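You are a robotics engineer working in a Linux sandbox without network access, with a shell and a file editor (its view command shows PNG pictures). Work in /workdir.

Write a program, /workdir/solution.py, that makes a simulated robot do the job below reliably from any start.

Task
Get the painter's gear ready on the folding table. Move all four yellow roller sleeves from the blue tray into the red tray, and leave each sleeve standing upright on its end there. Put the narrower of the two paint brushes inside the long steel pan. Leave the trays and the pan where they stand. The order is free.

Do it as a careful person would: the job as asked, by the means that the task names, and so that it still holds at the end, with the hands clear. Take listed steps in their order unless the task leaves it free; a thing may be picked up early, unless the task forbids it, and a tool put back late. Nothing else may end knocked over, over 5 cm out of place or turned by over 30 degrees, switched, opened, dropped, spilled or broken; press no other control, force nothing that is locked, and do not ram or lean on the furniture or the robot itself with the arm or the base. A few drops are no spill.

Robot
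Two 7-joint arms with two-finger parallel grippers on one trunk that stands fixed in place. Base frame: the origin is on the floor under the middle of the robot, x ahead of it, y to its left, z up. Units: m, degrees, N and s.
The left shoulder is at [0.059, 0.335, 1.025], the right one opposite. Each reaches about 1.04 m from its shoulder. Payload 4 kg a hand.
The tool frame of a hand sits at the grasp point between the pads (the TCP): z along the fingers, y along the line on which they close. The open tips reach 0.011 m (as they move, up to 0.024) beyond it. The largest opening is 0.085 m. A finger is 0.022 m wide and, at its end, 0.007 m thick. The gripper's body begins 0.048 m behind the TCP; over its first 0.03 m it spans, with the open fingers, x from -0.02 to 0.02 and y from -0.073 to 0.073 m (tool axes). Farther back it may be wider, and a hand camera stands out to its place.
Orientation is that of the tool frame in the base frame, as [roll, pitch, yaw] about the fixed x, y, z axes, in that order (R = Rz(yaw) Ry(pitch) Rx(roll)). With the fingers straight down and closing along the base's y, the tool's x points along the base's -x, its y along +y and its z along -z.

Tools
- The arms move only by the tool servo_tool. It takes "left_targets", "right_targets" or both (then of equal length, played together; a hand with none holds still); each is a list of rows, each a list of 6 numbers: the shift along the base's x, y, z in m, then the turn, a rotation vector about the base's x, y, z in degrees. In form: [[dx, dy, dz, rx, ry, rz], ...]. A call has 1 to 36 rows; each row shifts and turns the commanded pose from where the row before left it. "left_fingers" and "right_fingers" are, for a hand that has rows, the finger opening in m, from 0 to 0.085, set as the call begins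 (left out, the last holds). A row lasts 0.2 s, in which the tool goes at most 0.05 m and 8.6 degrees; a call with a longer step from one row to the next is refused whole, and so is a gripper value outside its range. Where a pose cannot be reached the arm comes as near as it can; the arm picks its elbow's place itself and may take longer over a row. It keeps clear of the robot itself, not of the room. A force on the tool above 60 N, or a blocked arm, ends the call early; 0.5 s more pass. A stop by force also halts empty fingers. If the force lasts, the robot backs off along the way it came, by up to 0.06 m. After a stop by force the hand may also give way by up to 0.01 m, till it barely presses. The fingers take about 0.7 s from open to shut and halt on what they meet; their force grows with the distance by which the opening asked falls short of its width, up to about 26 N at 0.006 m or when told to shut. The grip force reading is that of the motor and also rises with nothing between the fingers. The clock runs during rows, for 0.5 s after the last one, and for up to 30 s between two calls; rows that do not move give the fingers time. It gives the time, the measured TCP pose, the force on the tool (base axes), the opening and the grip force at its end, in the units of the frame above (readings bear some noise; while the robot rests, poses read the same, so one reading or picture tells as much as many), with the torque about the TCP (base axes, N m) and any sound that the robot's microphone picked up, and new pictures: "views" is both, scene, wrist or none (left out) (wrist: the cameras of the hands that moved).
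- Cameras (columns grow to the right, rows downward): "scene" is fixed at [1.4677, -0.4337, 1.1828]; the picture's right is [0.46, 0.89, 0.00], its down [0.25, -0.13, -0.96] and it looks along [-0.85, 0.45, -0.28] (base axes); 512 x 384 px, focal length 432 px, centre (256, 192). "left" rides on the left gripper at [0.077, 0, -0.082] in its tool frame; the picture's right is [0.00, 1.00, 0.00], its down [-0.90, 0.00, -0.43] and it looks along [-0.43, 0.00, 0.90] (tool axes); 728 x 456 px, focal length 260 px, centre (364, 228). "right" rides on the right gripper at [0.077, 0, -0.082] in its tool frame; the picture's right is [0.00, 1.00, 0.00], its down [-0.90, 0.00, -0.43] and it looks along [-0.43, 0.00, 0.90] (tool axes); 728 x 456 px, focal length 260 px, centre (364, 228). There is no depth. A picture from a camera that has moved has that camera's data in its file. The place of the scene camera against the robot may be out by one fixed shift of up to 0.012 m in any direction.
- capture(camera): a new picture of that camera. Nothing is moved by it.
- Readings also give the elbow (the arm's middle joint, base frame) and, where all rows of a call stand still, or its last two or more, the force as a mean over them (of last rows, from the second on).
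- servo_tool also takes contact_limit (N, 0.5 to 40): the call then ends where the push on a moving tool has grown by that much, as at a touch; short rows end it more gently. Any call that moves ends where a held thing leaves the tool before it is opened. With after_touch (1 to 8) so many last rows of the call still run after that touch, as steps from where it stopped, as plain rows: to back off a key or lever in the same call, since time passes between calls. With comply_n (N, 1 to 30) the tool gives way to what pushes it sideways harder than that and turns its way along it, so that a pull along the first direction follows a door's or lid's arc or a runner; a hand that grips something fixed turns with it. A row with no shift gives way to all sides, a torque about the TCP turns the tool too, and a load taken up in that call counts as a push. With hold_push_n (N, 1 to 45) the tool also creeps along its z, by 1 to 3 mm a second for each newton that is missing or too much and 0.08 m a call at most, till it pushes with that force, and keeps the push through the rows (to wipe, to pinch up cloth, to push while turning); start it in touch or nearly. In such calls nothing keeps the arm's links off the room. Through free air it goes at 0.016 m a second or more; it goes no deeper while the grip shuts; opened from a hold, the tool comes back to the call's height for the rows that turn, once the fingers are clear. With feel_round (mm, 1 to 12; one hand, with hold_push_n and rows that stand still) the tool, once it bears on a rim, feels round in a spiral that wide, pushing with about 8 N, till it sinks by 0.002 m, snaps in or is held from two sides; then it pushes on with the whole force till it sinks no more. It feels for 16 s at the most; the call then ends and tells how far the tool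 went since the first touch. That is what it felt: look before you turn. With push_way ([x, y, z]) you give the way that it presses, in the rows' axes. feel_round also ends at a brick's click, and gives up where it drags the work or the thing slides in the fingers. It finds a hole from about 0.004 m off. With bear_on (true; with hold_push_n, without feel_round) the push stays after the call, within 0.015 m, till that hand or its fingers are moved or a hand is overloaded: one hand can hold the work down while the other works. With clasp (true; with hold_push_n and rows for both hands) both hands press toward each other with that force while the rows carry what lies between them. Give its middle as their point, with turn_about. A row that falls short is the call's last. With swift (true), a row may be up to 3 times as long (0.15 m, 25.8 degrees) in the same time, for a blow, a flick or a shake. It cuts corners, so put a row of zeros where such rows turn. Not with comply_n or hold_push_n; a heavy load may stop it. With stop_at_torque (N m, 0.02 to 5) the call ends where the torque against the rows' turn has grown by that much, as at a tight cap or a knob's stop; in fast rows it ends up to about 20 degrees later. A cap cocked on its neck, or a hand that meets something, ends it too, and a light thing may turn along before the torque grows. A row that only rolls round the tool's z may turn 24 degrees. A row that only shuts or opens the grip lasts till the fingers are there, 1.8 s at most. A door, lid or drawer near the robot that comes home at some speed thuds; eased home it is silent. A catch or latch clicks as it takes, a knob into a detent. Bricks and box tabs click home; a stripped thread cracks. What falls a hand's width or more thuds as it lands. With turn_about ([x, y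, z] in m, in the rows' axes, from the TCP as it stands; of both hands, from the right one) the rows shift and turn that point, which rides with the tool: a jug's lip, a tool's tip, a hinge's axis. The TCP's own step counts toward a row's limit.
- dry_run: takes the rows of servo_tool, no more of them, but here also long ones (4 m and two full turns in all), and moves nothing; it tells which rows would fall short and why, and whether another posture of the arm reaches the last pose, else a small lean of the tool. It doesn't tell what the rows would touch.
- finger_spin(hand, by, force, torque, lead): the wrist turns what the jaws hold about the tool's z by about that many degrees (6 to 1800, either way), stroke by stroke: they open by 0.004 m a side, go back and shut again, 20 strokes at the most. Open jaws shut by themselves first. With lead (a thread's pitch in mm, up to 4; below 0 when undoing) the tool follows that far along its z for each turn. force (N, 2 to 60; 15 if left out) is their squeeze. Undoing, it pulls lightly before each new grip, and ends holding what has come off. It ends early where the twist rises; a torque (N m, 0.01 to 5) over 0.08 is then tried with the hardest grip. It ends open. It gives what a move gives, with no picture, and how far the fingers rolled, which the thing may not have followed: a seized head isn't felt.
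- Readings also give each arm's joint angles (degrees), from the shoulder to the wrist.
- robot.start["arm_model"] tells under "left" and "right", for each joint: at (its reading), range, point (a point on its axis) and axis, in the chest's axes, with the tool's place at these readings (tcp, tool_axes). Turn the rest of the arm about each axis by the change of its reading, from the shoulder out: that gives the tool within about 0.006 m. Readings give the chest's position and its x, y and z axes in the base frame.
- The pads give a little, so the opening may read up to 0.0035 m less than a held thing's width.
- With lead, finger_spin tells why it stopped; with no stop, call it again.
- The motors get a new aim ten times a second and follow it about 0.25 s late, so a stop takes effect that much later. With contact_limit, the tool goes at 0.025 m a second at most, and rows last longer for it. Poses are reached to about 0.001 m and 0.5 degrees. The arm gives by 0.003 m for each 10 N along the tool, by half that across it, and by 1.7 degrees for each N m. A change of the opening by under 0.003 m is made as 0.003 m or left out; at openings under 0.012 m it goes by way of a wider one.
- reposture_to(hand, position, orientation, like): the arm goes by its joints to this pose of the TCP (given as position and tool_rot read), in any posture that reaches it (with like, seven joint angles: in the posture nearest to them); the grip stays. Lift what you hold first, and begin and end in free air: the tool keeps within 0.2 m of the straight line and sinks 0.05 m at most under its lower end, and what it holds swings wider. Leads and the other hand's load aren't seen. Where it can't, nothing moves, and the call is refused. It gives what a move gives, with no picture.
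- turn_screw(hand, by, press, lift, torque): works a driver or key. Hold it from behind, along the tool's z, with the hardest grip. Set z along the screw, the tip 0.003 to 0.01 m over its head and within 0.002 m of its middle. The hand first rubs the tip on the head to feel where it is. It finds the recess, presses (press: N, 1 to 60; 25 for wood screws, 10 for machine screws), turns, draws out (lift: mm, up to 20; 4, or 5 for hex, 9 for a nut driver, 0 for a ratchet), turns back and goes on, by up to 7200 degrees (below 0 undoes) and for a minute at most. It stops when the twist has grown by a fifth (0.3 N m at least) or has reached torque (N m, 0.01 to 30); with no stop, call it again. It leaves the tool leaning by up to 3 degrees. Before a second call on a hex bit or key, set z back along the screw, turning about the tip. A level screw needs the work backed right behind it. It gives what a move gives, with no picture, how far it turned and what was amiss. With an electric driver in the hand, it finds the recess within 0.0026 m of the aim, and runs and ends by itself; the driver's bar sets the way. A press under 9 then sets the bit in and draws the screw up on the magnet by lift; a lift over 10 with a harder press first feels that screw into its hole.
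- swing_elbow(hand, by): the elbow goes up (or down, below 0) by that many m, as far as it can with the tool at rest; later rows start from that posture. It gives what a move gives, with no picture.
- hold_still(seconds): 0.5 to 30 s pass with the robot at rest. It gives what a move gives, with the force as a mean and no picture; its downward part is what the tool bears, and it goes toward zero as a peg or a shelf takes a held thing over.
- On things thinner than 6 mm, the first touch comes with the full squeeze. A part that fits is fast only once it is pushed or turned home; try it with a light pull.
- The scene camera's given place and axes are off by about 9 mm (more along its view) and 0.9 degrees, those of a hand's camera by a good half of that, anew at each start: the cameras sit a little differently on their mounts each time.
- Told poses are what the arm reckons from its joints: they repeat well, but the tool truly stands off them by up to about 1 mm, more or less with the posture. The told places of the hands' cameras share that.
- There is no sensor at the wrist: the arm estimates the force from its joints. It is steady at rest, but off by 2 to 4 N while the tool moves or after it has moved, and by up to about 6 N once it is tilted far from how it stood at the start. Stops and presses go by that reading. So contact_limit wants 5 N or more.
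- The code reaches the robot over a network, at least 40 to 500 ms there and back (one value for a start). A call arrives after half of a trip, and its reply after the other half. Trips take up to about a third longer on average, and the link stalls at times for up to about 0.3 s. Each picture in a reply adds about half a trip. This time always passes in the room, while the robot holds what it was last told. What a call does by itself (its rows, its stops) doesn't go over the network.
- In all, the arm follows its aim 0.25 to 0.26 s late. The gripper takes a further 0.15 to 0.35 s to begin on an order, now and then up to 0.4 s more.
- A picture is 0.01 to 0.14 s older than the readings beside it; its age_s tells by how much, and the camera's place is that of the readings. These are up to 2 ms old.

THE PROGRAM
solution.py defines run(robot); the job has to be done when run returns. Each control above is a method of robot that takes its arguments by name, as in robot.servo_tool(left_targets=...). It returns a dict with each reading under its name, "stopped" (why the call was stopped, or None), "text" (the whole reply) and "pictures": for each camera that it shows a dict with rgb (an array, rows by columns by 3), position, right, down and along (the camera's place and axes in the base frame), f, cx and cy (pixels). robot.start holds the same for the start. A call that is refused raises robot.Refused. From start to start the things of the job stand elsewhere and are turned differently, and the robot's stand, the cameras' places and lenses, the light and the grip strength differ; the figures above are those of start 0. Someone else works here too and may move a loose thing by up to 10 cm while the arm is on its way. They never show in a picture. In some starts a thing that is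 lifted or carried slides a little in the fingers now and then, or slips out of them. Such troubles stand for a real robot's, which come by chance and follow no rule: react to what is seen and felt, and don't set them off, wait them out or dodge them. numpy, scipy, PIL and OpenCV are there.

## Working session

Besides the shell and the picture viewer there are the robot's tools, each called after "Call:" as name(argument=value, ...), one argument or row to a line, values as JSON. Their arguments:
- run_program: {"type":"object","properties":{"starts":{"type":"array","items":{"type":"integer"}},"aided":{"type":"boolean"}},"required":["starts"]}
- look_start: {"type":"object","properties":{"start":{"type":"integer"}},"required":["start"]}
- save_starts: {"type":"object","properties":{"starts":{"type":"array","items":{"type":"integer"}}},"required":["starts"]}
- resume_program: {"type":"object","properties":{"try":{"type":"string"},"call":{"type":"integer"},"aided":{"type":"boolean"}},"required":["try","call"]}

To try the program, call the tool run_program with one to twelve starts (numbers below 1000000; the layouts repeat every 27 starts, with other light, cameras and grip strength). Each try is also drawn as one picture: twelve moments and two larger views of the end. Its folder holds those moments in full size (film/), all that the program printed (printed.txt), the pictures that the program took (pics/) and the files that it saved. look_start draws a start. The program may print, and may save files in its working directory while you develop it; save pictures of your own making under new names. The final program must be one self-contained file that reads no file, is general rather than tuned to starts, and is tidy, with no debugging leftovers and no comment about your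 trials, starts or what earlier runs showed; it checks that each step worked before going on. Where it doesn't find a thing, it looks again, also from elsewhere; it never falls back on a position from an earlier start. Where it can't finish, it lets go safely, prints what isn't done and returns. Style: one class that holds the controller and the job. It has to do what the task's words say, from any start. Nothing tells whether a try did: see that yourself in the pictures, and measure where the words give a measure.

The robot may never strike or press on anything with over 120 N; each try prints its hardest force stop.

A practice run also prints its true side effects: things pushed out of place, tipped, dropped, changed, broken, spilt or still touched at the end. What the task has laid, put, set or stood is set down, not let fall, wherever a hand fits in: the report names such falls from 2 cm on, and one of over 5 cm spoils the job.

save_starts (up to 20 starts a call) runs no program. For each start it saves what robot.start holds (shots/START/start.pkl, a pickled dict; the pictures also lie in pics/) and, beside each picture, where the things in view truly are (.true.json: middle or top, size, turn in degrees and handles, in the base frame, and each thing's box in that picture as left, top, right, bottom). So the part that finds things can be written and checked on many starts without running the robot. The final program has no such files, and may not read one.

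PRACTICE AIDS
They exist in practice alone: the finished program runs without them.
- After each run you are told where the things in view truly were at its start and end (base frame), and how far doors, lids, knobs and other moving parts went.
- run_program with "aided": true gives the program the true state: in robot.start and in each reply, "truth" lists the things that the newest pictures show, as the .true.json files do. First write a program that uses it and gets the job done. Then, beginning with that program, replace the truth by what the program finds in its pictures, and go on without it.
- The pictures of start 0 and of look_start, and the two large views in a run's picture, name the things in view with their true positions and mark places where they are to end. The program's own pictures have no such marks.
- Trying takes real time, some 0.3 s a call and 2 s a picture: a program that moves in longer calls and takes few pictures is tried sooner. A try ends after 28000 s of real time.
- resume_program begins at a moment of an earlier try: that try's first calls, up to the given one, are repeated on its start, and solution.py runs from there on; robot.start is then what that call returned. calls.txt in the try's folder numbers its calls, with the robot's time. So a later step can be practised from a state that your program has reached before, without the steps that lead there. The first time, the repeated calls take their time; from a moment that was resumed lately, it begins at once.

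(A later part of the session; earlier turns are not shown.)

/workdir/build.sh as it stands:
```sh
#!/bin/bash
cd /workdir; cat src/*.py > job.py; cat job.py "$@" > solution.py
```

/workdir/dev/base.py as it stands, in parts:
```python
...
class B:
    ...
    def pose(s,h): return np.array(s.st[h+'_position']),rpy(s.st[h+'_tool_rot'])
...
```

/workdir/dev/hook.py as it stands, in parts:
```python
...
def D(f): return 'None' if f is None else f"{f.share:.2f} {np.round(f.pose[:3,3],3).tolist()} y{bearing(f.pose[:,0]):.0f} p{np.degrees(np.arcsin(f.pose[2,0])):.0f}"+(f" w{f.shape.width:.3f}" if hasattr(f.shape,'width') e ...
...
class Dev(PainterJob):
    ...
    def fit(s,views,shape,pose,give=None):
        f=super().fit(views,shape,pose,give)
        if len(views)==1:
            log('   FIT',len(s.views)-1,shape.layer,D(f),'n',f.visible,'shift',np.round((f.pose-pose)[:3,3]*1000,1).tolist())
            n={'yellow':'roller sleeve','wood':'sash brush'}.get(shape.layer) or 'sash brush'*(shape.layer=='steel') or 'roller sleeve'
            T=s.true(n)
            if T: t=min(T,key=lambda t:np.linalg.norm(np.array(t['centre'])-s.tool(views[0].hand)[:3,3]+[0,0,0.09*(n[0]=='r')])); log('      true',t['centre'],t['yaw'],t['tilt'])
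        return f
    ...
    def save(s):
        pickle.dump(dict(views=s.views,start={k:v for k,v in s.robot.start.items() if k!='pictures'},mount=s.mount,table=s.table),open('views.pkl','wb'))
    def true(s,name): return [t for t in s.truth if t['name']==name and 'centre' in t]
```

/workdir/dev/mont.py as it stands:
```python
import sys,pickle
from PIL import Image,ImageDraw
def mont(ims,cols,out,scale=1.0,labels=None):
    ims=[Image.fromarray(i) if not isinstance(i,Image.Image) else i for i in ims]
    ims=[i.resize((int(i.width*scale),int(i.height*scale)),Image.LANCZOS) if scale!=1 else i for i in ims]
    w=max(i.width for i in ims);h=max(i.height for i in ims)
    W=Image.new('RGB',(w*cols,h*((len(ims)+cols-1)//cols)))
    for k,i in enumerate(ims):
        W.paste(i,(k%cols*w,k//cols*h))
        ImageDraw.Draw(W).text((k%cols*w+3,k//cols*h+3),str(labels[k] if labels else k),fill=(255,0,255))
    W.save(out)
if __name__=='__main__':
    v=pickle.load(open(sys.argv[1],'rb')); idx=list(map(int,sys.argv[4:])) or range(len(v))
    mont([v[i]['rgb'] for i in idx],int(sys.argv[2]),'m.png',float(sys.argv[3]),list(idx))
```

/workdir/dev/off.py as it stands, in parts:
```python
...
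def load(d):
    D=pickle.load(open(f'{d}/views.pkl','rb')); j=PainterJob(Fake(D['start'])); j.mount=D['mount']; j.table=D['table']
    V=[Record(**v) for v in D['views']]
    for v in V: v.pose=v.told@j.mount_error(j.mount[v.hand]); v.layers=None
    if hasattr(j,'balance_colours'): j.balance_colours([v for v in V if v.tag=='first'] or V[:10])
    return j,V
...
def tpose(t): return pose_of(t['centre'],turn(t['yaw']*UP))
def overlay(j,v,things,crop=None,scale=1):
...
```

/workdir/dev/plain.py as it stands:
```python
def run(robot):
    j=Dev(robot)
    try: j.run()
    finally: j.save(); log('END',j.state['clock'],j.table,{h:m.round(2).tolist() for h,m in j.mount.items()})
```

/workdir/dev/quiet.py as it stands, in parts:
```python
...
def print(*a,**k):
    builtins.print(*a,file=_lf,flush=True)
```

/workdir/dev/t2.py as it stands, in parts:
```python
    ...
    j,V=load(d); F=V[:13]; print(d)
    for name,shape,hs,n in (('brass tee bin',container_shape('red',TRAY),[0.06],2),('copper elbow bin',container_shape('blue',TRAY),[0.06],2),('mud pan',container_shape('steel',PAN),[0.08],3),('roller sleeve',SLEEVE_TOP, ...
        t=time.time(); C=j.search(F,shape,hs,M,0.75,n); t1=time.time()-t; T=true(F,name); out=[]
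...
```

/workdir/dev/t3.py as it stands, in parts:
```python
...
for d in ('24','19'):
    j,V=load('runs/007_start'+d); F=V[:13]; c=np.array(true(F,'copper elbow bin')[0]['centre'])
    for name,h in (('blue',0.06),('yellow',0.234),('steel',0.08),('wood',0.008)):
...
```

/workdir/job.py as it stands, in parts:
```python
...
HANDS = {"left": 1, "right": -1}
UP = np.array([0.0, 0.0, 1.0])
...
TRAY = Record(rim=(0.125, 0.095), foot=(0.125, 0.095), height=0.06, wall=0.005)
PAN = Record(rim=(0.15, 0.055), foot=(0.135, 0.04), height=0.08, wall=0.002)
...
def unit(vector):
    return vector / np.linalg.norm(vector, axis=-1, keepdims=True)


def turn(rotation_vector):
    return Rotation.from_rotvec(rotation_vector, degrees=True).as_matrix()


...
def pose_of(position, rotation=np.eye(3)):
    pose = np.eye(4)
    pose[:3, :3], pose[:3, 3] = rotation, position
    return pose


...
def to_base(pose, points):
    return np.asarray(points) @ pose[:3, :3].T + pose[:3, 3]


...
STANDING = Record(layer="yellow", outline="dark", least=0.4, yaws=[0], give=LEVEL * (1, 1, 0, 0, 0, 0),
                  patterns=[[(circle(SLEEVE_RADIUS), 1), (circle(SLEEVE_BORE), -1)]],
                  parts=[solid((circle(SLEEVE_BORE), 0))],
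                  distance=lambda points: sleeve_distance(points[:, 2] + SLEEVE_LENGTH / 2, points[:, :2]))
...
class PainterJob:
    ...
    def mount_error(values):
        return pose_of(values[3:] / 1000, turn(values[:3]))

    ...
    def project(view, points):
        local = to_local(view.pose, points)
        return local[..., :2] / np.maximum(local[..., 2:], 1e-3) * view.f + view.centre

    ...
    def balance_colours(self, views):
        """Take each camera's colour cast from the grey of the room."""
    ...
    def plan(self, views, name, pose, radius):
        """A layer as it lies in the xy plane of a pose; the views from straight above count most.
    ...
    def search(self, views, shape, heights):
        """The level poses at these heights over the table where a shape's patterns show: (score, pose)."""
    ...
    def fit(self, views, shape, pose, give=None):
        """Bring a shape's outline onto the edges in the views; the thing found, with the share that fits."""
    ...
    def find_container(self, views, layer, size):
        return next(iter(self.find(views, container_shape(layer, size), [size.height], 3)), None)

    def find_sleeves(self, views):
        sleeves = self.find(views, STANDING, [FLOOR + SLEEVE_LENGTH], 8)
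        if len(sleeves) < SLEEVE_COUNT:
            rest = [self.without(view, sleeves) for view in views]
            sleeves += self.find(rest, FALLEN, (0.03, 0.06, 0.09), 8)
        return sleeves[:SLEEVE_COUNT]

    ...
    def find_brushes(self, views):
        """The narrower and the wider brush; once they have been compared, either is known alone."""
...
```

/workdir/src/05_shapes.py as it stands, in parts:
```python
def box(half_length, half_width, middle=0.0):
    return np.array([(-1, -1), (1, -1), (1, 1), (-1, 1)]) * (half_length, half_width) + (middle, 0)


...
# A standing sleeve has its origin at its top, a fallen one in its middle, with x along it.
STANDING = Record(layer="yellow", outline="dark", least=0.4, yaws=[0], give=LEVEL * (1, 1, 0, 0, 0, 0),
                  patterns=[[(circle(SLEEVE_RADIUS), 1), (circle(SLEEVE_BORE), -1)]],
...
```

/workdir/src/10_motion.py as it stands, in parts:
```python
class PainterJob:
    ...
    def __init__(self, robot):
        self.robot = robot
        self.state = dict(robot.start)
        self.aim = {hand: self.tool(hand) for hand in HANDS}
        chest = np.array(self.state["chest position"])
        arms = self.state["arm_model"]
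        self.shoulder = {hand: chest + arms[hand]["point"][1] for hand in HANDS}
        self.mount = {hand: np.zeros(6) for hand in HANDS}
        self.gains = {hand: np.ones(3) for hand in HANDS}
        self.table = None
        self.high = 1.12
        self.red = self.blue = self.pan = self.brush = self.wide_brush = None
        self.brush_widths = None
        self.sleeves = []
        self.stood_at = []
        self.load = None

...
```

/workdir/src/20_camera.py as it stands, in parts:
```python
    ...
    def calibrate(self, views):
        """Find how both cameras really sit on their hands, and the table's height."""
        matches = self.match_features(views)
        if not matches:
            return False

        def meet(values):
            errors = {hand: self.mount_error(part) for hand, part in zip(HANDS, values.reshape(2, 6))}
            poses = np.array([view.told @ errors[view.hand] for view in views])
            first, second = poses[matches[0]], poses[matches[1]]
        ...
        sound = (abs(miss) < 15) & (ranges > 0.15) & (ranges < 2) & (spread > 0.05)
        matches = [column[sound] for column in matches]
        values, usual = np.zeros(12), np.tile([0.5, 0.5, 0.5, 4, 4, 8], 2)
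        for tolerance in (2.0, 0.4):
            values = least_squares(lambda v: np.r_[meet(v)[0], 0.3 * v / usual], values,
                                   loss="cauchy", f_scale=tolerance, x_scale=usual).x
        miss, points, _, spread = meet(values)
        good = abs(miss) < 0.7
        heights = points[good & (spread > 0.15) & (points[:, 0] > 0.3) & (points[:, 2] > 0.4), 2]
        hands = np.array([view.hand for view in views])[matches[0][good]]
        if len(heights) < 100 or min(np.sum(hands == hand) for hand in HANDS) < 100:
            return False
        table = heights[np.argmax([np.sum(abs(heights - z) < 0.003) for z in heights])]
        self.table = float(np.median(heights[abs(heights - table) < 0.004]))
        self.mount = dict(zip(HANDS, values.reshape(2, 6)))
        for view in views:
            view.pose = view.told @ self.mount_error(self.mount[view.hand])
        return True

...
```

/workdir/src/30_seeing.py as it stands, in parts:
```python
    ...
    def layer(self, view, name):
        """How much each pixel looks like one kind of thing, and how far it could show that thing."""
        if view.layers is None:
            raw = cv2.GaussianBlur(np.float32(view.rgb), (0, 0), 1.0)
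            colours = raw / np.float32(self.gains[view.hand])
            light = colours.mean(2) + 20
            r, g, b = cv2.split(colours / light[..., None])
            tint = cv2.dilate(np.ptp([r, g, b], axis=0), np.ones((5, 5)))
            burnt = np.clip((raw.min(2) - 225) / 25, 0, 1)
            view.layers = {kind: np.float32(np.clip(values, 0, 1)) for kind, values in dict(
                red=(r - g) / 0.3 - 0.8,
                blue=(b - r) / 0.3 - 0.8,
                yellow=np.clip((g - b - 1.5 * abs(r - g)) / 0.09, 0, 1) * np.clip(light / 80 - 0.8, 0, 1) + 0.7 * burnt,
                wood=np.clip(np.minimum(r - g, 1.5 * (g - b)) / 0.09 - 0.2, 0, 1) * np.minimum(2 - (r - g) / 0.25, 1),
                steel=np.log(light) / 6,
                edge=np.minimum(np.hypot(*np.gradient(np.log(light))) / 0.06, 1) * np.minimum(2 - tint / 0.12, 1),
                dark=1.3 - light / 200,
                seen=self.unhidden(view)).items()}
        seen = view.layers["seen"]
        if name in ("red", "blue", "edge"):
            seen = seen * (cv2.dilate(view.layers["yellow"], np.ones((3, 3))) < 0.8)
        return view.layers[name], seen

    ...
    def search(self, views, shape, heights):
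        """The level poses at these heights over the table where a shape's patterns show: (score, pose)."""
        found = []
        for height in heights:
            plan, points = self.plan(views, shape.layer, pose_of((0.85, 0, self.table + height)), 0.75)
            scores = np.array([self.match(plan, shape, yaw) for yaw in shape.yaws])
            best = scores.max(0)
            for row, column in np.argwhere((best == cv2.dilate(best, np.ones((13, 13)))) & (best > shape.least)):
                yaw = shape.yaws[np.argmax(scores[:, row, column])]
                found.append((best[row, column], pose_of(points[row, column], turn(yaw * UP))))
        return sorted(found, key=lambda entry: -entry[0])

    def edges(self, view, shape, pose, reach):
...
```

```bash
cd /workdir; grep -A2 "SURVEY 48" runs/010_start108/log.txt | cut -c1-250; cat > dev/t10.py <<'E'
from off import *
j,V=load('runs/010_start108')
idx=[i for i,v in enumerate(V) if v.tag=='survey']; print(idx)
S=[V[i] for i in idx if i>30]
for n in (8,12,16):
    F=S[:n]; C=j.search(F,STANDING,[0.234]); print(n,[(round(float(s),2),p[:2,3].round(3).tolist(),round(float(j.fit(F,STANDING,p).share),2)) for s,p in C])
pl,_=j.plan(S[:8],'yellow',pose_of((0.64,-0.33,0.972)),0.2)
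ims=[np.uint8(np.dstack([cv2.resize(pl.T[::-1,::-1],(456,456))*255]*3))]
c=np.array([0.64,-0.33,0.972])
for v in sorted(S[:8],key=lambda v:-unit(v.pose[:3,3]-c)[2])[:3]: ims.append(v.rgb)
cv2.imwrite('m.png',np.vstack([np.hstack([ims[0],np.zeros((456,272,3),np.uint8),ims[1]]),np.hstack(ims[2:])])[...,::-1])
E
python3 dev/t10.py
```

```text
SURVEY 48.7s 266.4 red 0.79 [0.639, -0.329, 0.798] y90 p0 blue 0.94 [0.638, -0.049, 0.798] y90 p0 pan 0.78 [0.626, 0.282, 0.818] y90 p0 
   brush 0.82 [0.625, 0.273, 0.759] y91 p-4 w0.050 wide 0.78 [0.905, -0.031, 0.745] y168 p0 w0.074 
   sleeves 0.96 [0.593, -0.264, 0.972] y0 p0 | 0.95 [0.683, -0.265, 0.972] y0 p0 | 0.56 [1.145, -0.752, 0.731] y-5 p-7
[10, 11, 12, 13, 14, 15, 16, 17, 37, 38, 39, 40, 41, 42, 43, 44, 45, 46, 47, 48, 49, 50, 51, 52, 53, 54, 55, 56, 57, 58, 59, 60]
8 [(0.71, [0.592, -0.264], 0.94), (0.61, [0.682, -0.264], 0.94)]
12 [(0.75, [0.592, -0.264], 0.96), (0.67, [0.682, -0.264], 0.94)]
16 [(0.77, [0.592, -0.264], 0.96), (0.71, [0.682, -0.264], 0.95)]
```

View /workdir/m.png

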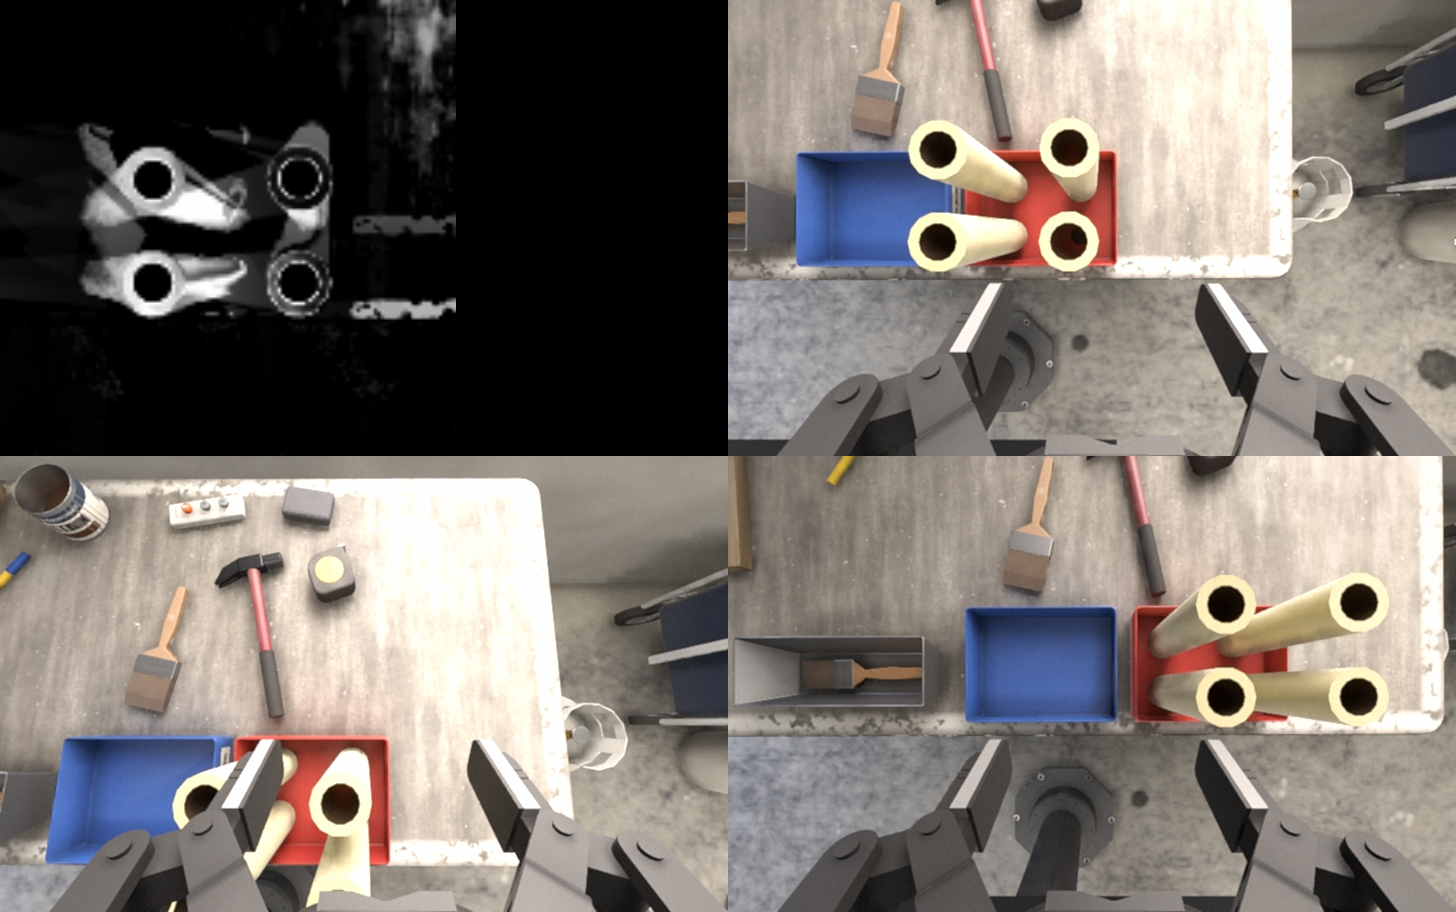

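```bash
cd /workdir; python3 - <<'E'
p='src/30_seeing.py'; s=open(p).read()
a=s.index("            burnt = np.clip("); b=s.index("                wood=np.clip(")
s=s[:a]+'''            burnt, white = (np.clip((raw[..., :last].min(2) - 228) / 22, 0, 1) for last in (2, 3))
            yellow = np.clip((g - b - 1.5 * abs(r - g) * (1 - burnt)) / 0.09, 0, 1) * np.clip(light / 80 - 0.8, 0, 1)
            view.layers = {kind: np.float32(np.clip(values, 0, 1)) for kind, values in dict(
                red=(r - g) / 0.3 - 0.8,
                blue=(b - r) / 0.3 - 0.8,
                yellow=yellow + 0.7 * white,
                pale=yellow + burnt,
'''+s[b:]
s=s.replace('''            for row, column in np.argwhere((best == cv2.dilate(best, np.ones((13, 13)))) & (best > shape.least)):
                yaw = shape.yaws[np.argmax(scores[:, row, column])]
                found.append((best[row, column], pose_of(points[row, column], turn(yaw * UP))))
''','''            for row, column in np.argwhere((best == cv2.dilate(best, np.ones((13, 13)))) & (best > shape.least)):
                yaw, spot = shape.yaws[np.argmax(scores[:, row, column])], points[row, column]
                if cv2.pointPolygonTest(self.table_outline, tuple(spot[:2]), True) > -0.03:
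                    found.append((best[row, column], pose_of(spot, turn(yaw * UP))))
''')
open(p,'w').write(s)
p='src/05_shapes.py'; s=open(p).read()
s=s.replace('STANDING = Record(layer="yellow"','STANDING = Record(layer="pale"')
open(p,'w').write(s)
p='src/20_camera.py'; s=open(p).read()
s=s.replace('''        heights = points[good & (spread > 0.15) & (points[:, 0] > 0.3) & (points[:, 2] > 0.4), 2]
''','''        points = points[good & (spread > 0.15) & (points[:, 0] > 0.3) & (points[:, 2] > 0.4)]
        heights = points[:, 2]
''')
s=s.replace('''        table = heights[np.argmax([np.sum(abs(heights - z) < 0.003) for z in heights])]
        self.table = float(np.median(heights[abs(heights - table) < 0.004]))
''','''        commonest = heights[np.argmax([np.sum(abs(heights - z) < 0.003) for z in heights])]
        top = points[abs(heights - commonest) < 0.004]
        self.table, self.table_outline = float(np.median(top[:, 2])), cv2.convexHull(np.float32(top[:, :2]))
''')
s=s.replace("and the table's height.","and the table's height and outline.")
open(p,'w').write(s)
p='src/10_motion.py'; s=open(p).read()
s=s.replace("self.table = None","self.table = self.table_outline = None")
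open(p,'w').write(s)
p='dev/hook.py'; s=open(p).read()
s=s.replace("mount=s.mount,table=s.table)","mount=s.mount,table=s.table,outline=s.table_outline)")
s=s.replace("{'yellow':'roller sleeve',","{'yellow':'roller sleeve','pale':'roller sleeve',")
open(p,'w').write(s)
p='dev/off.py'; s=open(p).read()
s=s.replace("j.table=D['table']","j.table=D['table']; j.table_outline=D.get('outline',np.float32(box(0.45,0.8,0.9))[:,None])")
open(p,'w').write(s)
E
./build.sh dev/hook.py dev/plain.py
cat > dev/t11.py <<'E'
from off import *
from multiprocessing import Pool
cv2.setNumThreads(1)
def one(d):
    j,V=load(d); o=d[5:]
    for n in (10,18):
        j.mount={h:np.zeros(6) for h in HANDS}; t=time.time(); ok=j.calibrate(V[:n]); H=j.table_outline[:,0]
        o+=f" | {ok} {time.time()-t:.1f}s z{j.table:.4f} x{H[:,0].min():.2f}..{H[:,0].max():.2f} y{H[:,1].min():.2f}..{H[:,1].max():.2f} "+' '.join('%.2f'%cv2.pointPolygonTest(j.table_outline,tuple(map(float,np.array(true(V,'mud pan')[0]['centre'][:2])+dd)),True) for dd in ((0,0),(0,-0.7),(0.4,0.1)))
        o+=' '+str(np.round(np.r_[j.mount['left'][3:],j.mount['right'][3:]]).astype(int).tolist())
    return o
print('\n'.join(Pool(2).map(one,sorted(glob.glob('runs/009*')+glob.glob('runs/010*')))))
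E
OMP_NUM_THREADS=1 python3 dev/t11.py
```

```text
009_start0 | True 1.4s z0.7398 x0.51..1.28 y-0.78..0.73 0.12 0.11 0.20 [2, -2, 13, -4, -3, 4] | True 3.0s z0.7395 x0.51..1.28 y-0.79..0.73 0.12 0.12 0.21 [2, -3, 14, -4, -3, 4]
009_start12 | True 1.3s z0.7398 x0.56..1.33 y-0.83..0.68 0.11 0.12 0.20 [-1, 4, 9, 2, 2, 0] | True 3.0s z0.7399 x0.56..1.33 y-0.83..0.68 0.12 0.12 0.20 [-1, 4, 10, 2, 4, 0]
009_start15 | True 1.3s z0.7397 x0.51..1.28 y-0.73..0.78 0.12 0.12 0.18 [5, -6, 1, -2, 5, -2] | True 3.2s z0.7396 x0.51..1.28 y-0.74..0.78 0.12 0.12 0.21 [6, -6, 1, -1, 5, -2]
009_start2 | True 1.4s z0.7400 x0.51..1.28 y-0.68..0.83 0.11 0.12 0.18 [-2, -3, 1, -6, -3, -6] | True 2.9s z0.7397 x0.51..1.29 y-0.68..0.83 0.12 0.12 0.19 [-2, -4, 0, -6, -3, -6]
009_start22 | True 1.3s z0.7401 x0.51..1.28 y-0.73..0.78 0.12 0.12 0.20 [-3, -5, -2, 8, 2, 4] | True 3.1s z0.7397 x0.50..1.29 y-0.74..0.78 0.12 0.12 0.20 [-3, -5, -2, 8, 0, 4]
009_start9 | True 1.3s z0.7388 x0.52..1.33 y-0.88..0.63 0.11 0.10 0.29 [3, 1, 1, -3, 1, 5] | True 3.2s z0.7391 x0.51..1.33 y-0.88..0.63 0.12 0.10 0.29 [3, 2, 0, -3, 1, 4]
010_start101 | True 1.5s z0.7400 x0.51..1.29 y-0.78..0.73 0.11 0.12 0.17 [0, 2, 5, 0, -2, 12] | True 3.2s z0.7399 x0.51..1.29 y-0.78..0.73 0.12 0.12 0.21 [0, 2, 4, 0, -2, 12]
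010_start102 | True 1.4s z0.7397 x0.52..1.29 y-0.68..0.83 0.11 0.11 0.17 [-2, -5, -6, -4, -5, -4] | True 3.2s z0.7398 x0.51..1.29 y-0.69..0.83 0.11 0.12 0.21 [-2, -5, -6, -4, -5, -5]
010_start103 | True 1.3s z0.7392 x0.52..1.28 y-0.73..0.78 0.11 0.11 0.19 [3, 1, 2, 4, 2, -4] | True 3.4s z0.7391 x0.51..1.29 y-0.73..0.78 0.12 0.11 0.20 [3, 0, 2, 4, 1, -5]
010_start104 | True 1.4s z0.7386 x0.51..1.28 y-0.84..0.68 0.11 0.11 0.20 [0, 5, 1, 0, 2, 0] | True 2.7s z0.7389 x0.51..1.29 y-0.84..0.68 0.11 0.11 0.21 [0, 5, 0, 0, 2, 1]
010_start105 | True 1.3s z0.7381 x0.52..1.28 y-0.78..0.73 0.11 0.11 0.19 [1, 1, 10, 6, 0, 2] | True 3.0s z0.7386 x0.51..1.29 y-0.79..0.73 0.12 0.11 0.20 [1, 2, 10, 6, 1, 2]
010_start106 | True 1.2s z0.7400 x0.52..1.28 y-0.68..0.83 0.11 0.11 0.18 [0, 5, -1, 0, 1, 2] | True 3.0s z0.7400 x0.51..1.28 y-0.69..0.83 0.12 0.12 0.21 [0, 5, -1, 0, 1, 1]
010_start107 | True 1.5s z0.7386 x0.51..1.29 y-0.78..0.73 0.12 0.11 0.18 [-4, -4, -11, -6, -7, 10] | True 3.7s z0.7391 x0.51..1.29 y-0.79..0.73 0.12 0.12 0.20 [-4, -3, -11, -6, -7, 9]
010_start108 | True 1.5s z0.7376 x0.51..1.28 y-0.78..0.72 0.12 0.12 0.18 [4, 0, -3, -5, -1, 0] | True 3.3s z0.7370 x0.51..1.29 y-0.79..0.73 0.12 0.12 0.19 [4, 0, -2, -5, -1, -1]
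010_start109 | True 1.4s z0.7382 x0.51..1.27 y-0.78..0.73 0.12 0.11 0.17 [3, -2, 15, 1, 4, -9] | True 3.3s z0.7390 x0.51..1.29 y-0.79..0.73 0.12 0.11 0.20 [3, -1, 15, 1, 4, -8]
010_start110 | True 1.6s z0.7399 x0.51..1.28 y-0.68..0.83 0.12 0.12 0.18 [-6, -5, -8, -4, -6, 2] | True 3.6s z0.7400 x0.51..1.28 y-0.68..0.84 0.12 0.12 0.21 [-6, -5, -9, -4, -6, 1]
010_start111 | True 1.4s z0.7387 x0.51..1.28 y-0.68..0.83 0.12 0.11 0.19 [3, 0, -1, 0, 2, -9] | True 3.3s z0.7389 x0.51..1.29 y-0.68..0.83 0.12 0.12 0.20 [3, 0, -1, 0, 2, -9]
010_start112 | True 1.4s z0.7401 x0.52..1.28 y-0.73..0.77 0.11 0.11 0.18 [-5, 0, 14, 1, -3, -10] | True 3.2s z0.7397 x0.51..1.29 y-0.74..0.78 0.12 0.11 0.21 [-5, 0, 14, 2, -3, -10]
```

```bash
cd /workdir; cat > dev/reg.py <<'E'
"""reg.py GLOB AUGS : first and last survey of each run against truth"""
from off import *
from multiprocessing import Pool
cv2.setNumThreads(1)
def aug(V,kind,seed):
    rng=np.random.default_rng(seed)
    for h in HANDS:
        cast=1+rng.uniform(-0.07,0.07,3)
        for v in V:
            if v.hand!=h: continue
            x=np.float32(v.rgb); v.layers=None
            if kind=='bright': x=x*1.3*cast
            if kind=='dark': x=x*0.65*cast+rng.normal(0,3,x.shape)
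            if kind=='blur': x=cv2.GaussianBlur(x,(0,0),1.1)*cast+rng.normal(0,4,x.shape)
            v.rgb=np.uint8(np.clip(x,0,255))
def one(a):
    d,kind=a; j,V=load(d); idx=[i for i,v in enumerate(V) if v.tag=='survey']; last=max(i for i in idx if V[i-1].tag!='survey')
    V=V[:18]+V[last:last+8]
    if kind!='none': aug(V,kind,hash(d)%1000 if 0 else sum(map(ord,d)))
    j.mount={h:np.zeros(6) for h in HANDS}; j.gains={h:np.ones(3) for h in HANDS}
    if not j.calibrate(V[:10]) and not j.calibrate(V[:18]): return f'{d[5:]} {kind} CALIB FAIL'
    for v in V: v.pose=v.told@j.mount_error(j.mount[v.hand])
    j.balance_colours(V[:10]); out=f'{d[5:]:13} {kind:6} z{j.table:.4f}'; bad=False
    for F in (V[10:18],V[18:26]):
        def chk(f,name):
            nonlocal bad
            if f is None: bad=True; return f' {name[:3]}:NONE'
            T=true(F,name) or true(V,name); e=min([np.linalg.norm(np.array(t['centre'][:2])-f.pose[:2,3]) for t in T]+[9])
            if e>0.009: bad=True
            return f' {name[:1]}{1000*e:.0f}/{f.share:.2f}'.replace('0.','.')
        out+=' |'+chk(j.find_container(F,'red',TRAY),'brass tee bin')+chk(j.find_container(F,'blue',TRAY),'copper elbow bin')+chk(j.find_container(F,'steel',PAN),'mud pan')
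        b,w=j.find_brushes(F); out+=chk(b,'sash brush')+(' W-' if w is None else '')
        S=j.find_sleeves(F); bad|=len(S)!=4 or any(s.shape is not STANDING for s in S)
        out+=f' n{len(S)}'+max([chk(s,'roller sleeve') for s in S]+[''])
    return out+(' BAD' if bad else '')
D=sorted(sum([glob.glob('runs/'+g) for g in sys.argv[1].split(',')],[]))
for r in Pool(2).imap(one,[(d,k) for k in sys.argv[2].split(',') for d in D]): print(r,flush=True)
E
OMP_NUM_THREADS=1 timeout 570 python3 dev/reg.py '010*' none,bright
```

```text
010_start101  none   z0.7400 | b1/.95 c3/.85 m1/.76 s2/.83 n4 r1/.94 | b1/.84 c2/.94 m2/.77 s3/.83 n4 r1/.97
010_start102  none   z0.7397 | b3/.97 c2/.73 m3/.72 s3/.84 n4 r2/.94 | b4/.88 c1/.84 m3/.73 s2/.84 n4 r3/.86
010_start103  none   z0.7392 | b2/.96 c2/.87 m3/.78 s1/.84 n4 r2/.95 | b2/.89 c2/.97 m3/.87 s3/.86 n4 r1/.96
010_start104  none   z0.7386 | b1/.94 c3/.81 m2/.73 s2/.82 n4 r1/.97 | b4/.74 c1/.90 m2/.77 s2/.82 n4 r2/.95
010_start105  none   z0.7381 | b2/.98 c3/.85 m1/.79 s1/.83 n4 r1/.96 | b3/.86 c2/.97 m1/.81 s2/.84 n4 r3/.97
010_start106  none   z0.7400 | b2/.85 c3/.84 m4/.77 s2/.83 n4 r2/.94 | b2/.82 c3/.88 m3/.76 s3/.85 n4 r2/.97
010_start107  none   z0.7386 | b1/.96 c1/.87 m2/.78 s2/.84 n4 r1/.97 | b1/.83 c1/.96 m2/.76 s2/.85 n4 r2/.97
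010_start108  none   z0.7376 | b2/.96 c2/.88 m3/.69 s2/.82 n4 r2/.94 | b2/.85 c2/.97 m4/.77 s3/.83 n4 r2/.94
010_start109  none   z0.7382 | b1/.96 c5/.75 m2/.77 s3/.78 n4 r2/.95 | b2/.86 c2/.88 m2/.74 s5/.82 n4 r1/.97
010_start110  none   z0.7399 | b2/.93 c2/.73 m3/.78 s2/.85 n4 r1/.97 | b2/.85 c1/.85 m3/.83 s2/.87 n4 r1/.97
010_start111  none   z0.7387 | b2/.94 c0/.71 m2/.81 s2/.83 n4 r1/.97 | b2/.83 c1/.82 m3/.77 s3/.85 n4 r1/.97
010_start112  none   z0.7401 | b1/.96 c3/.88 m4/.86 s4/.84 n4 r2/.96 | b1/.89 c3/.96 m4/.88 s5/.87 n4 r2/.96
010_start101  bright z0.7399 | b1/.93 c3/.88 m1/.73 sas:NONE W- n4 r1/.97 | b3/.80 c2/.95 m2/.76 sas:NONE W- n4 r1/.97 BAD
010_start102  bright z0.7398 | b3/.97 c2/.68 m3/.73 s2/.83 n4 r2/.94 | b3/.82 c1/.84 m3/.72 s2/.83 n4 r2/.97
010_start103  bright z0.7393 | b2/.96 c2/.82 m3/.82 sas:NONE W- n4 r2/.96 | b2/.82 c2/.97 m3/.85 sas:NONE W- n4 r2/.96 BAD
010_start104  bright z0.7388 | b1/.96 c3/.81 m2/.75 s2/.81 n4 r1/.97 | b4/.81 c1/.92 m2/.80 s2/.82 n4 r1/.97
010_start105  bright z0.7371 | b2/.95 c3/.77 m1/.81 sas:NONE W- n4 r1/.96 | b3/.75 c2/.98 m1/.81 sas:NONE W- n4 r3/.81 BAD
010_start106  bright z0.7401 | b3/.85 c3/.76 m4/.74 sas:NONE W- n4 r3/.94 | b3/.75 c3/.91 m3/.75 sas:NONE W- n4 r2/.97 BAD
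010_start107  bright z0.7386 | b1/.97 c1/.89 m2/.79 s2/.78 n4 r1/.97 | b1/.86 c0/.97 m2/.80 s2/.85 n4 r2/.97
010_start108  bright z0.7371 | b3/.94 c3/.87 m3/.68 s3/.70 n4 r2/.97 | b4/.85 c3/.97 m4/.77 s3/.82 W- n4 r2/.96
010_start109  bright z0.7380 | b1/.96 c5/.76 m2/.77 s3/.78 n4 r2/.90 | b2/.76 c2/.91 m2/.74 s5/.79 n4 r2/.94
010_start110  bright z0.7398 | b2/.92 c2/.69 m3/.77 s3/.84 n4 r2/.86 | b2/.86 c1/.86 m3/.82 s2/.86 n4 r1/.97
010_start111  bright z0.7382 | b2/.89 c0/.64 m2/.82 sas:NONE W- n4 r1/.96 | b2/.75 c1/.83 m3/.79 s3/.84 n4 r1/.97 BAD
010_start112  bright z0.7398 | b1/.96 c3/.84 m4/.86 s4/.84 n4 r2/.96 | b1/.87 c3/.96 m4/.90 s5/.86 n4 r2/.96
```

```bash
cd /workdir; cat > dev/t12.py <<'E'
from off import *
import importlib.util
src=open('dev/reg.py').read().split('def one')[0]; exec(src)
for d in sorted(glob.glob('runs/007*')+glob.glob('runs/009*')+glob.glob('runs/010*')):
    j,V=load(d); t=true(V,'sash brush')[0]; o=d[5:].ljust(14)
    for h in HANDS:
        v=[v for v in V[:10] if v.hand==h][-1]; p=np.int32(j.project(v,to_base(tpose(t),[(-0.041,0,0.007),(0.09,0,0.007),(-0.04,0.05,-0.007)])))
        if h=='left': o+=' '.join(str(v.rgb[y-1:y+2,x-1:x+2].mean((0,1)).astype(int)).ljust(13) for x,y in p)
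        o+=f' {h[0]} med{np.median(v.rgb[:280]):.0f} g{j.gains[h].round(2)}'
    print(o)
ims=[]
for d in ('runs/010_start101','runs/010_start103','runs/010_start106'):
    j,V=load(d); V=V[:18]; aug(V,'bright',sum(map(ord,d))); j.balance_colours(V[:10]); F=V[10:18]
    c=np.array(true(V,'sash brush')[0]['centre'])-(0,0.1,0)
    v=F[2]; a=overlay(j,v,[],(c,150),1); pl,_=j.plan(F,'wood',pose_of(c),0.3)
    ims.append(np.hstack([a,np.uint8(np.dstack([cv2.resize(pl.T[::-1,::-1],(300,300))*255]*3))]))
cv2.imwrite('m.png',np.hstack(ims)[...,::-1])
E
python3 dev/t12.py
```

```text
007_start12   [223 185 147] [111  95  82] [168 164 154] l med135 g[1.02 1.01 0.97] r med127 g[0.92 1.03 1.04]
007_start14   [229 179 129] [114  96  75] [172 161 141] l med132 g[1.07 1.02 0.91] r med114 g[1.05 1.02 0.93]
007_start17   [233 191 151] [118 102  88] [176 170 161] l med141 g[1.02 1.01 0.96] r med134 g[1.03 1.01 0.96]
007_start18   [204 160 119] [104  87  73] [152 143 132] l med122 g[1.05 1.   0.94] r med118 g[1.03 1.02 0.95]
007_start19   [215 175 134] [107  92  76] [159 154 142] l med129 g[1.03 1.02 0.94] r med103 g[1.15 1.   0.85]
007_start24   [234 191 149] [118 101  87] [172 168 157] l med140 g[1.02 1.01 0.97] r med146 g[0.97 1.02 1.  ]
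007_start5    [191 151 114] [98 83 71]    [142 136 127] l med116 g[1.03 1.01 0.96] r med112 g[1.05 1.02 0.93]
007_start9    [222 182 141] [115  96  80] [166 157 144] l med130 g[1.05 1.01 0.94] r med129 g[1.09 1.01 0.91]
009_start0    [251 202 157] [129 109  91] [188 178 165] l med153 g[1.04 1.01 0.95] r med144 g[1.01 1.02 0.96]
009_start12   [223 184 147] [112  96  83] [168 163 154] l med135 g[1.02 1.01 0.97] r med127 g[0.92 1.03 1.04]
009_start15   [198 157 118] [99 84 71]    [146 139 127] l med116 g[1.04 1.02 0.94] r med140 g[1.07 1.   0.93]
009_start2    [233 190 148] [120 103  90] [174 169 161] l med143 g[1.02 1.   0.97] r med126 g[1.02 1.   0.98]
009_start22   [248 192 144] [124 102  83] [181 168 153] l med147 g[1.07 1.01 0.92] r med133 g[1.07 1.01 0.92]
009_start9    [222 182 141] [115  97  80] [165 156 144] l med131 g[1.05 1.01 0.94] r med129 g[1.09 1.01 0.91]
010_start101  [248 192 147] [123 102  87] [184 171 159] l med142 g[1.06 1.   0.94] r med142 g[1.07 1.   0.93]
010_start102  [214 174 137] [105  92  82] [156 154 149] l med132 g[1.01 1.   0.99] r med108 g[0.99 1.02 1.  ]
010_start103  [239 192 144] [123 104  85] [176 168 152] l med144 g[1.05 1.01 0.93] r med125 g[1.04 1.01 0.95]
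010_start104  [231 190 159] [115 101  92] [170 169 166] l med137 g[0.99 1.   1.  ] r med125 g[0.98 1.01 1.01]
010_start105  [254 209 167] [129 110  95] [190 182 172] l med155 g[1.03 1.   0.97] r med147 g[1.03 1.01 0.96]
010_start106  [237 185 137] [123 101  83] [180 169 153] l med142 g[1.06 1.01 0.93] r med135 g[1.07 1.   0.92]
010_start107  [217 178 137] [108  94  80] [159 158 146] l med129 g[1.02 1.02 0.96] r med105 g[1.08 1.02 0.9 ]
010_start108  [234 191 148] [121 103  88] [174 170 158] l med147 g[1.02 1.01 0.96] r med138 g[1.06 1.   0.93]
010_start109  [217 177 139] [109  94  80] [161 158 148] l med130 g[1.02 1.01 0.96] r med128 g[1.06 1.01 0.93]
010_start110  [225 191 147] [124 107  90] [174 170 158] l med146 g[1.02 1.01 0.96] r med142 g[1.05 1.01 0.94]
010_start111  [228 174 127] [112  92  75] [167 154 139] l med134 g[1.07 1.01 0.92] r med132 g[1.08 1.01 0.92]
010_start112  [206 164 124] [103  87  72] [152 146 134] l med121 g[1.04 1.01 0.94] r med104 g[1.05 1.02 0.93]
```

View /workdir/m.png

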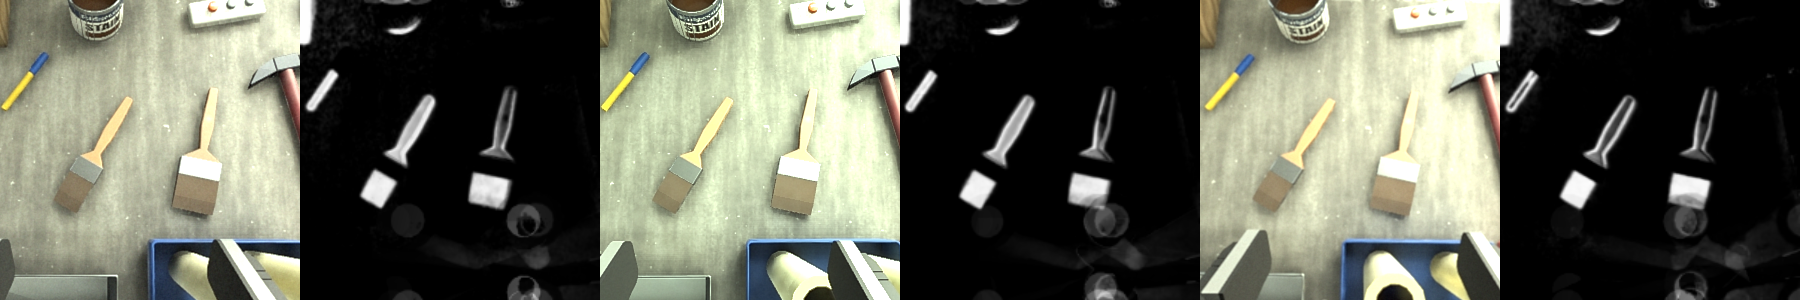

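```bash
cd /workdir; python3 - <<'E'
p='src/30_seeing.py'; s=open(p).read()
a=s.index("            burnt, white = "); b=s.index("            view.layers = {")
s=s[:a]+'''            # Overexposure hides the red of wood first, then the green of yellow, and at last all colour.
            clipped, burnt, white = (np.clip((raw[..., :last].min(2) - 232) / 20, 0, 1) for last in (1, 2, 3))
            yellow = np.clip((g - b - 1.5 * abs(r - g) * (1 - burnt)) / 0.09, 0, 1) * np.clip(light / 80 - 0.8, 0, 1)
            brown = np.minimum(r - g + 0.08 * clipped * (g - b > 0.13), 1.5 * (g - b))
'''+s[b:]
s=s.replace("wood=np.clip(np.minimum(r - g, 1.5 * (g - b)) / 0.09 - 0.2, 0, 1)","wood=np.clip(brown / 0.09 - 0.2, 0, 1)")
open(p,'w').write(s)
E
./build.sh dev/hook.py dev/plain.py; OMP_NUM_THREADS=1 timeout 575 python3 dev/reg.py '010*' bright,dark,blur
```

```text
010_start101  bright z0.7399 | b1/.93 c3/.88 m1/.73 s2/.83 n4 r1/.97 | b3/.80 c2/.95 m2/.76 s3/.81 W- n4 r1/.97
010_start102  bright z0.7398 | b3/.97 c2/.68 m3/.73 s2/.83 n4 r2/.94 | b3/.82 c1/.84 m3/.72 s2/.83 n4 r2/.97
010_start103  bright z0.7393 | b2/.96 c2/.82 m3/.82 sas:NONE W- n4 r2/.96 | b2/.82 c2/.97 m3/.85 sas:NONE W- n4 r2/.96 BAD
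010_start104  bright z0.7388 | b1/.96 c3/.80 m2/.75 s2/.81 n4 r1/.97 | b4/.81 c1/.92 m2/.80 s2/.82 n4 r1/.97
010_start105  bright z0.7371 | b2/.95 c3/.77 m1/.81 sas:NONE W- n4 r1/.96 | b3/.75 c2/.98 m1/.81 sas:NONE W- n4 r3/.81 BAD
010_start106  bright z0.7401 | b3/.85 c3/.76 m4/.74 sas:NONE W- n4 r3/.94 | b3/.75 c3/.91 m3/.75 sas:NONE W- n4 r2/.97 BAD
010_start107  bright z0.7386 | b1/.97 c1/.89 m2/.79 s2/.79 n4 r1/.97 | b1/.86 c0/.97 m2/.80 s2/.85 n4 r2/.97
010_start108  bright z0.7371 | b3/.94 c3/.87 m3/.68 s3/.73 n4 r2/.97 | b4/.85 c3/.97 m4/.77 s3/.82 W- n4 r2/.96
010_start109  bright z0.7380 | b1/.96 c5/.76 m2/.77 s3/.79 n4 r2/.90 | b2/.76 c2/.91 m2/.74 s5/.79 n4 r2/.94
010_start110  bright z0.7398 | b2/.92 c2/.69 m3/.77 s2/.84 n4 r2/.86 | b2/.86 c1/.86 m3/.82 s2/.86 n4 r1/.97
010_start111  bright z0.7382 | b2/.89 c0/.64 m2/.82 sas:NONE W- n4 r1/.96 | b2/.75 c1/.83 m3/.79 s3/.84 n4 r1/.97 BAD
010_start112  bright z0.7398 | b1/.96 c3/.84 m4/.86 s4/.84 n4 r2/.96 | b1/.87 c3/.96 m4/.90 s5/.86 n4 r2/.96
010_start101  dark   z0.7399 | b1/.92 c3/.72 m1/.80 s2/.82 n4 r1/.94 | b1/.75 c1/.89 m2/.82 s3/.83 n4 r1/.97
010_start102  dark   z0.7397 | b3/.97 c2/.66 m3/.72 s3/.83 n4 r2/.94 | b3/.81 c1/.83 m3/.74 s2/.82 n4 r3/.86
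010_start103  dark   z0.7395 | b2/.96 c2/.77 m3/.79 s1/.84 n4 r2/.95 | b2/.81 c2/.95 m3/.84 s3/.86 n4 r1/.96
010_start104  dark   z0.7394 | b0/.86 c4/.68 m2/.74 s2/.80 n4 r1/.97 | b5/.65 c0/.81 m2/.83 s2/.82 n4 r1/.97
010_start105  dark   z0.7376 | b2/.95 c3/.77 m1/.79 s2/.82 n4 r1/.96 | b3/.77 c2/.97 m1/.82 s2/.81 n4 r3/.95
010_start106  dark   z0.7406 | b2/.83 c3/.79 m4/.78 s2/.83 n4 r3/.94 | b2/.72 c3/.86 m3/.77 s4/.86 n4 r2/.97
010_start107  dark   z0.7386 | b1/.92 c1/.70 m2/.80 s2/.82 n4 r1/.97 | b1/.74 c1/.94 m1/.74 s2/.84 n4 r2/.97
010_start108  dark   z0.7382 | b2/.94 c3/.77 m4/.73 s3/.78 n4 r3/.94 | b2/.73 c3/.93 m4/.78 s4/.80 n2 r3/.94 BAD
010_start109  dark   z0.7380 | b1/.93 c6/.58 m3/.78 s4/.77 n4 r2/.91 | b1/.77 c2/.77 m2/.74 s5/.83 n4 r1/.94
010_start110  dark   z0.7398 | b2/.89 c2/.61 m3/.79 s3/.84 n4 r2/.97 | b2/.78 c1/.83 m3/.84 s2/.83 n4 r2/.97
010_start111  dark   z0.7390 | b2/.91 c1/.62 m2/.82 s2/.84 n4 r1/.96 | b2/.75 c1/.80 m3/.80 s3/.84 n4 r1/.97
010_start112  dark   z0.7399 | b1/.96 c3/.76 m4/.89 s4/.83 n4 r2/.96 | b1/.81 c3/.95 m4/.89 s5/.84 n4 r2/.96
010_start101  blur   z0.7401 | b1/.94 c3/.79 m2/.67 s2/.81 n4 r1/.94 | b1/.83 c1/.93 m1/.71 s4/.82 n4 r1/.97
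010_start102  blur   z0.7401 | b3/.97 c2/.72 m2/.65 s3/.82 n4 r2/.94 | b3/.85 c1/.83 m3/.66 s2/.79 n4 r2/.97
010_start103  blur   z0.7393 | b2/.96 c2/.85 m2/.73 s0/.83 n4 r2/.95 | b2/.88 c2/.96 m2/.77 s3/.80 n4 r2/.96
010_start104  blur   z0.7390 | b0/.90 c3/.76 m2/.69 s2/.80 n4 r1/.97 | b4/.72 c1/.89 m2/.85 s2/.82 n4 r1/.95
010_start105  blur   z0.7380 | b2/.97 c3/.83 m0/.80 s1/.80 n4 r1/.96 | b3/.85 c2/.96 m0/.74 s2/.81 n4 r2/.97
010_start106  blur   z0.7398 | b2/.85 c3/.81 m3/.70 s2/.82 n4 r2/.94 | b2/.83 c3/.90 m3/.70 s4/.82 n4 r3/.94
010_start107  blur   z0.7385 | b1/.95 c1/.82 m2/.75 s2/.83 n4 r2/.95 | b1/.81 c1/.95 m2/.75 s2/.83 n4 r2/.97
010_start108  blur   z0.7373 | b2/.96 c3/.85 m3/.75 s2/.76 n4 r2/.94 | b2/.81 c2/.97 m3/.74 s3/.80 n4 r2/.94
010_start109  blur   z0.7397 | b1/.95 c5/.71 m3/.74 s3/.78 n4 r2/.94 | b1/.84 c2/.84 m3/.65 s5/.80 n4 r1/.94
010_start110  blur   z0.7401 | b2/.94 c2/.65 m3/.71 s3/.84 n4 r1/.97 | b2/.85 c1/.84 m3/.70 s2/.83 n4 r1/.97
010_start111  blur   z0.7391 | b2/.94 c1/.69 m3/.69 s2/.82 n4 r1/.96 | b2/.84 c1/.80 m3/.70 s3/.82 n4 r1/.97
010_start112  blur   z0.7403 | b1/.96 c3/.84 m4/.75 s4/.82 n4 r2/.96 | b1/.89 c2/.96 m4/.75 s6/.83 n4 r3/.94
```

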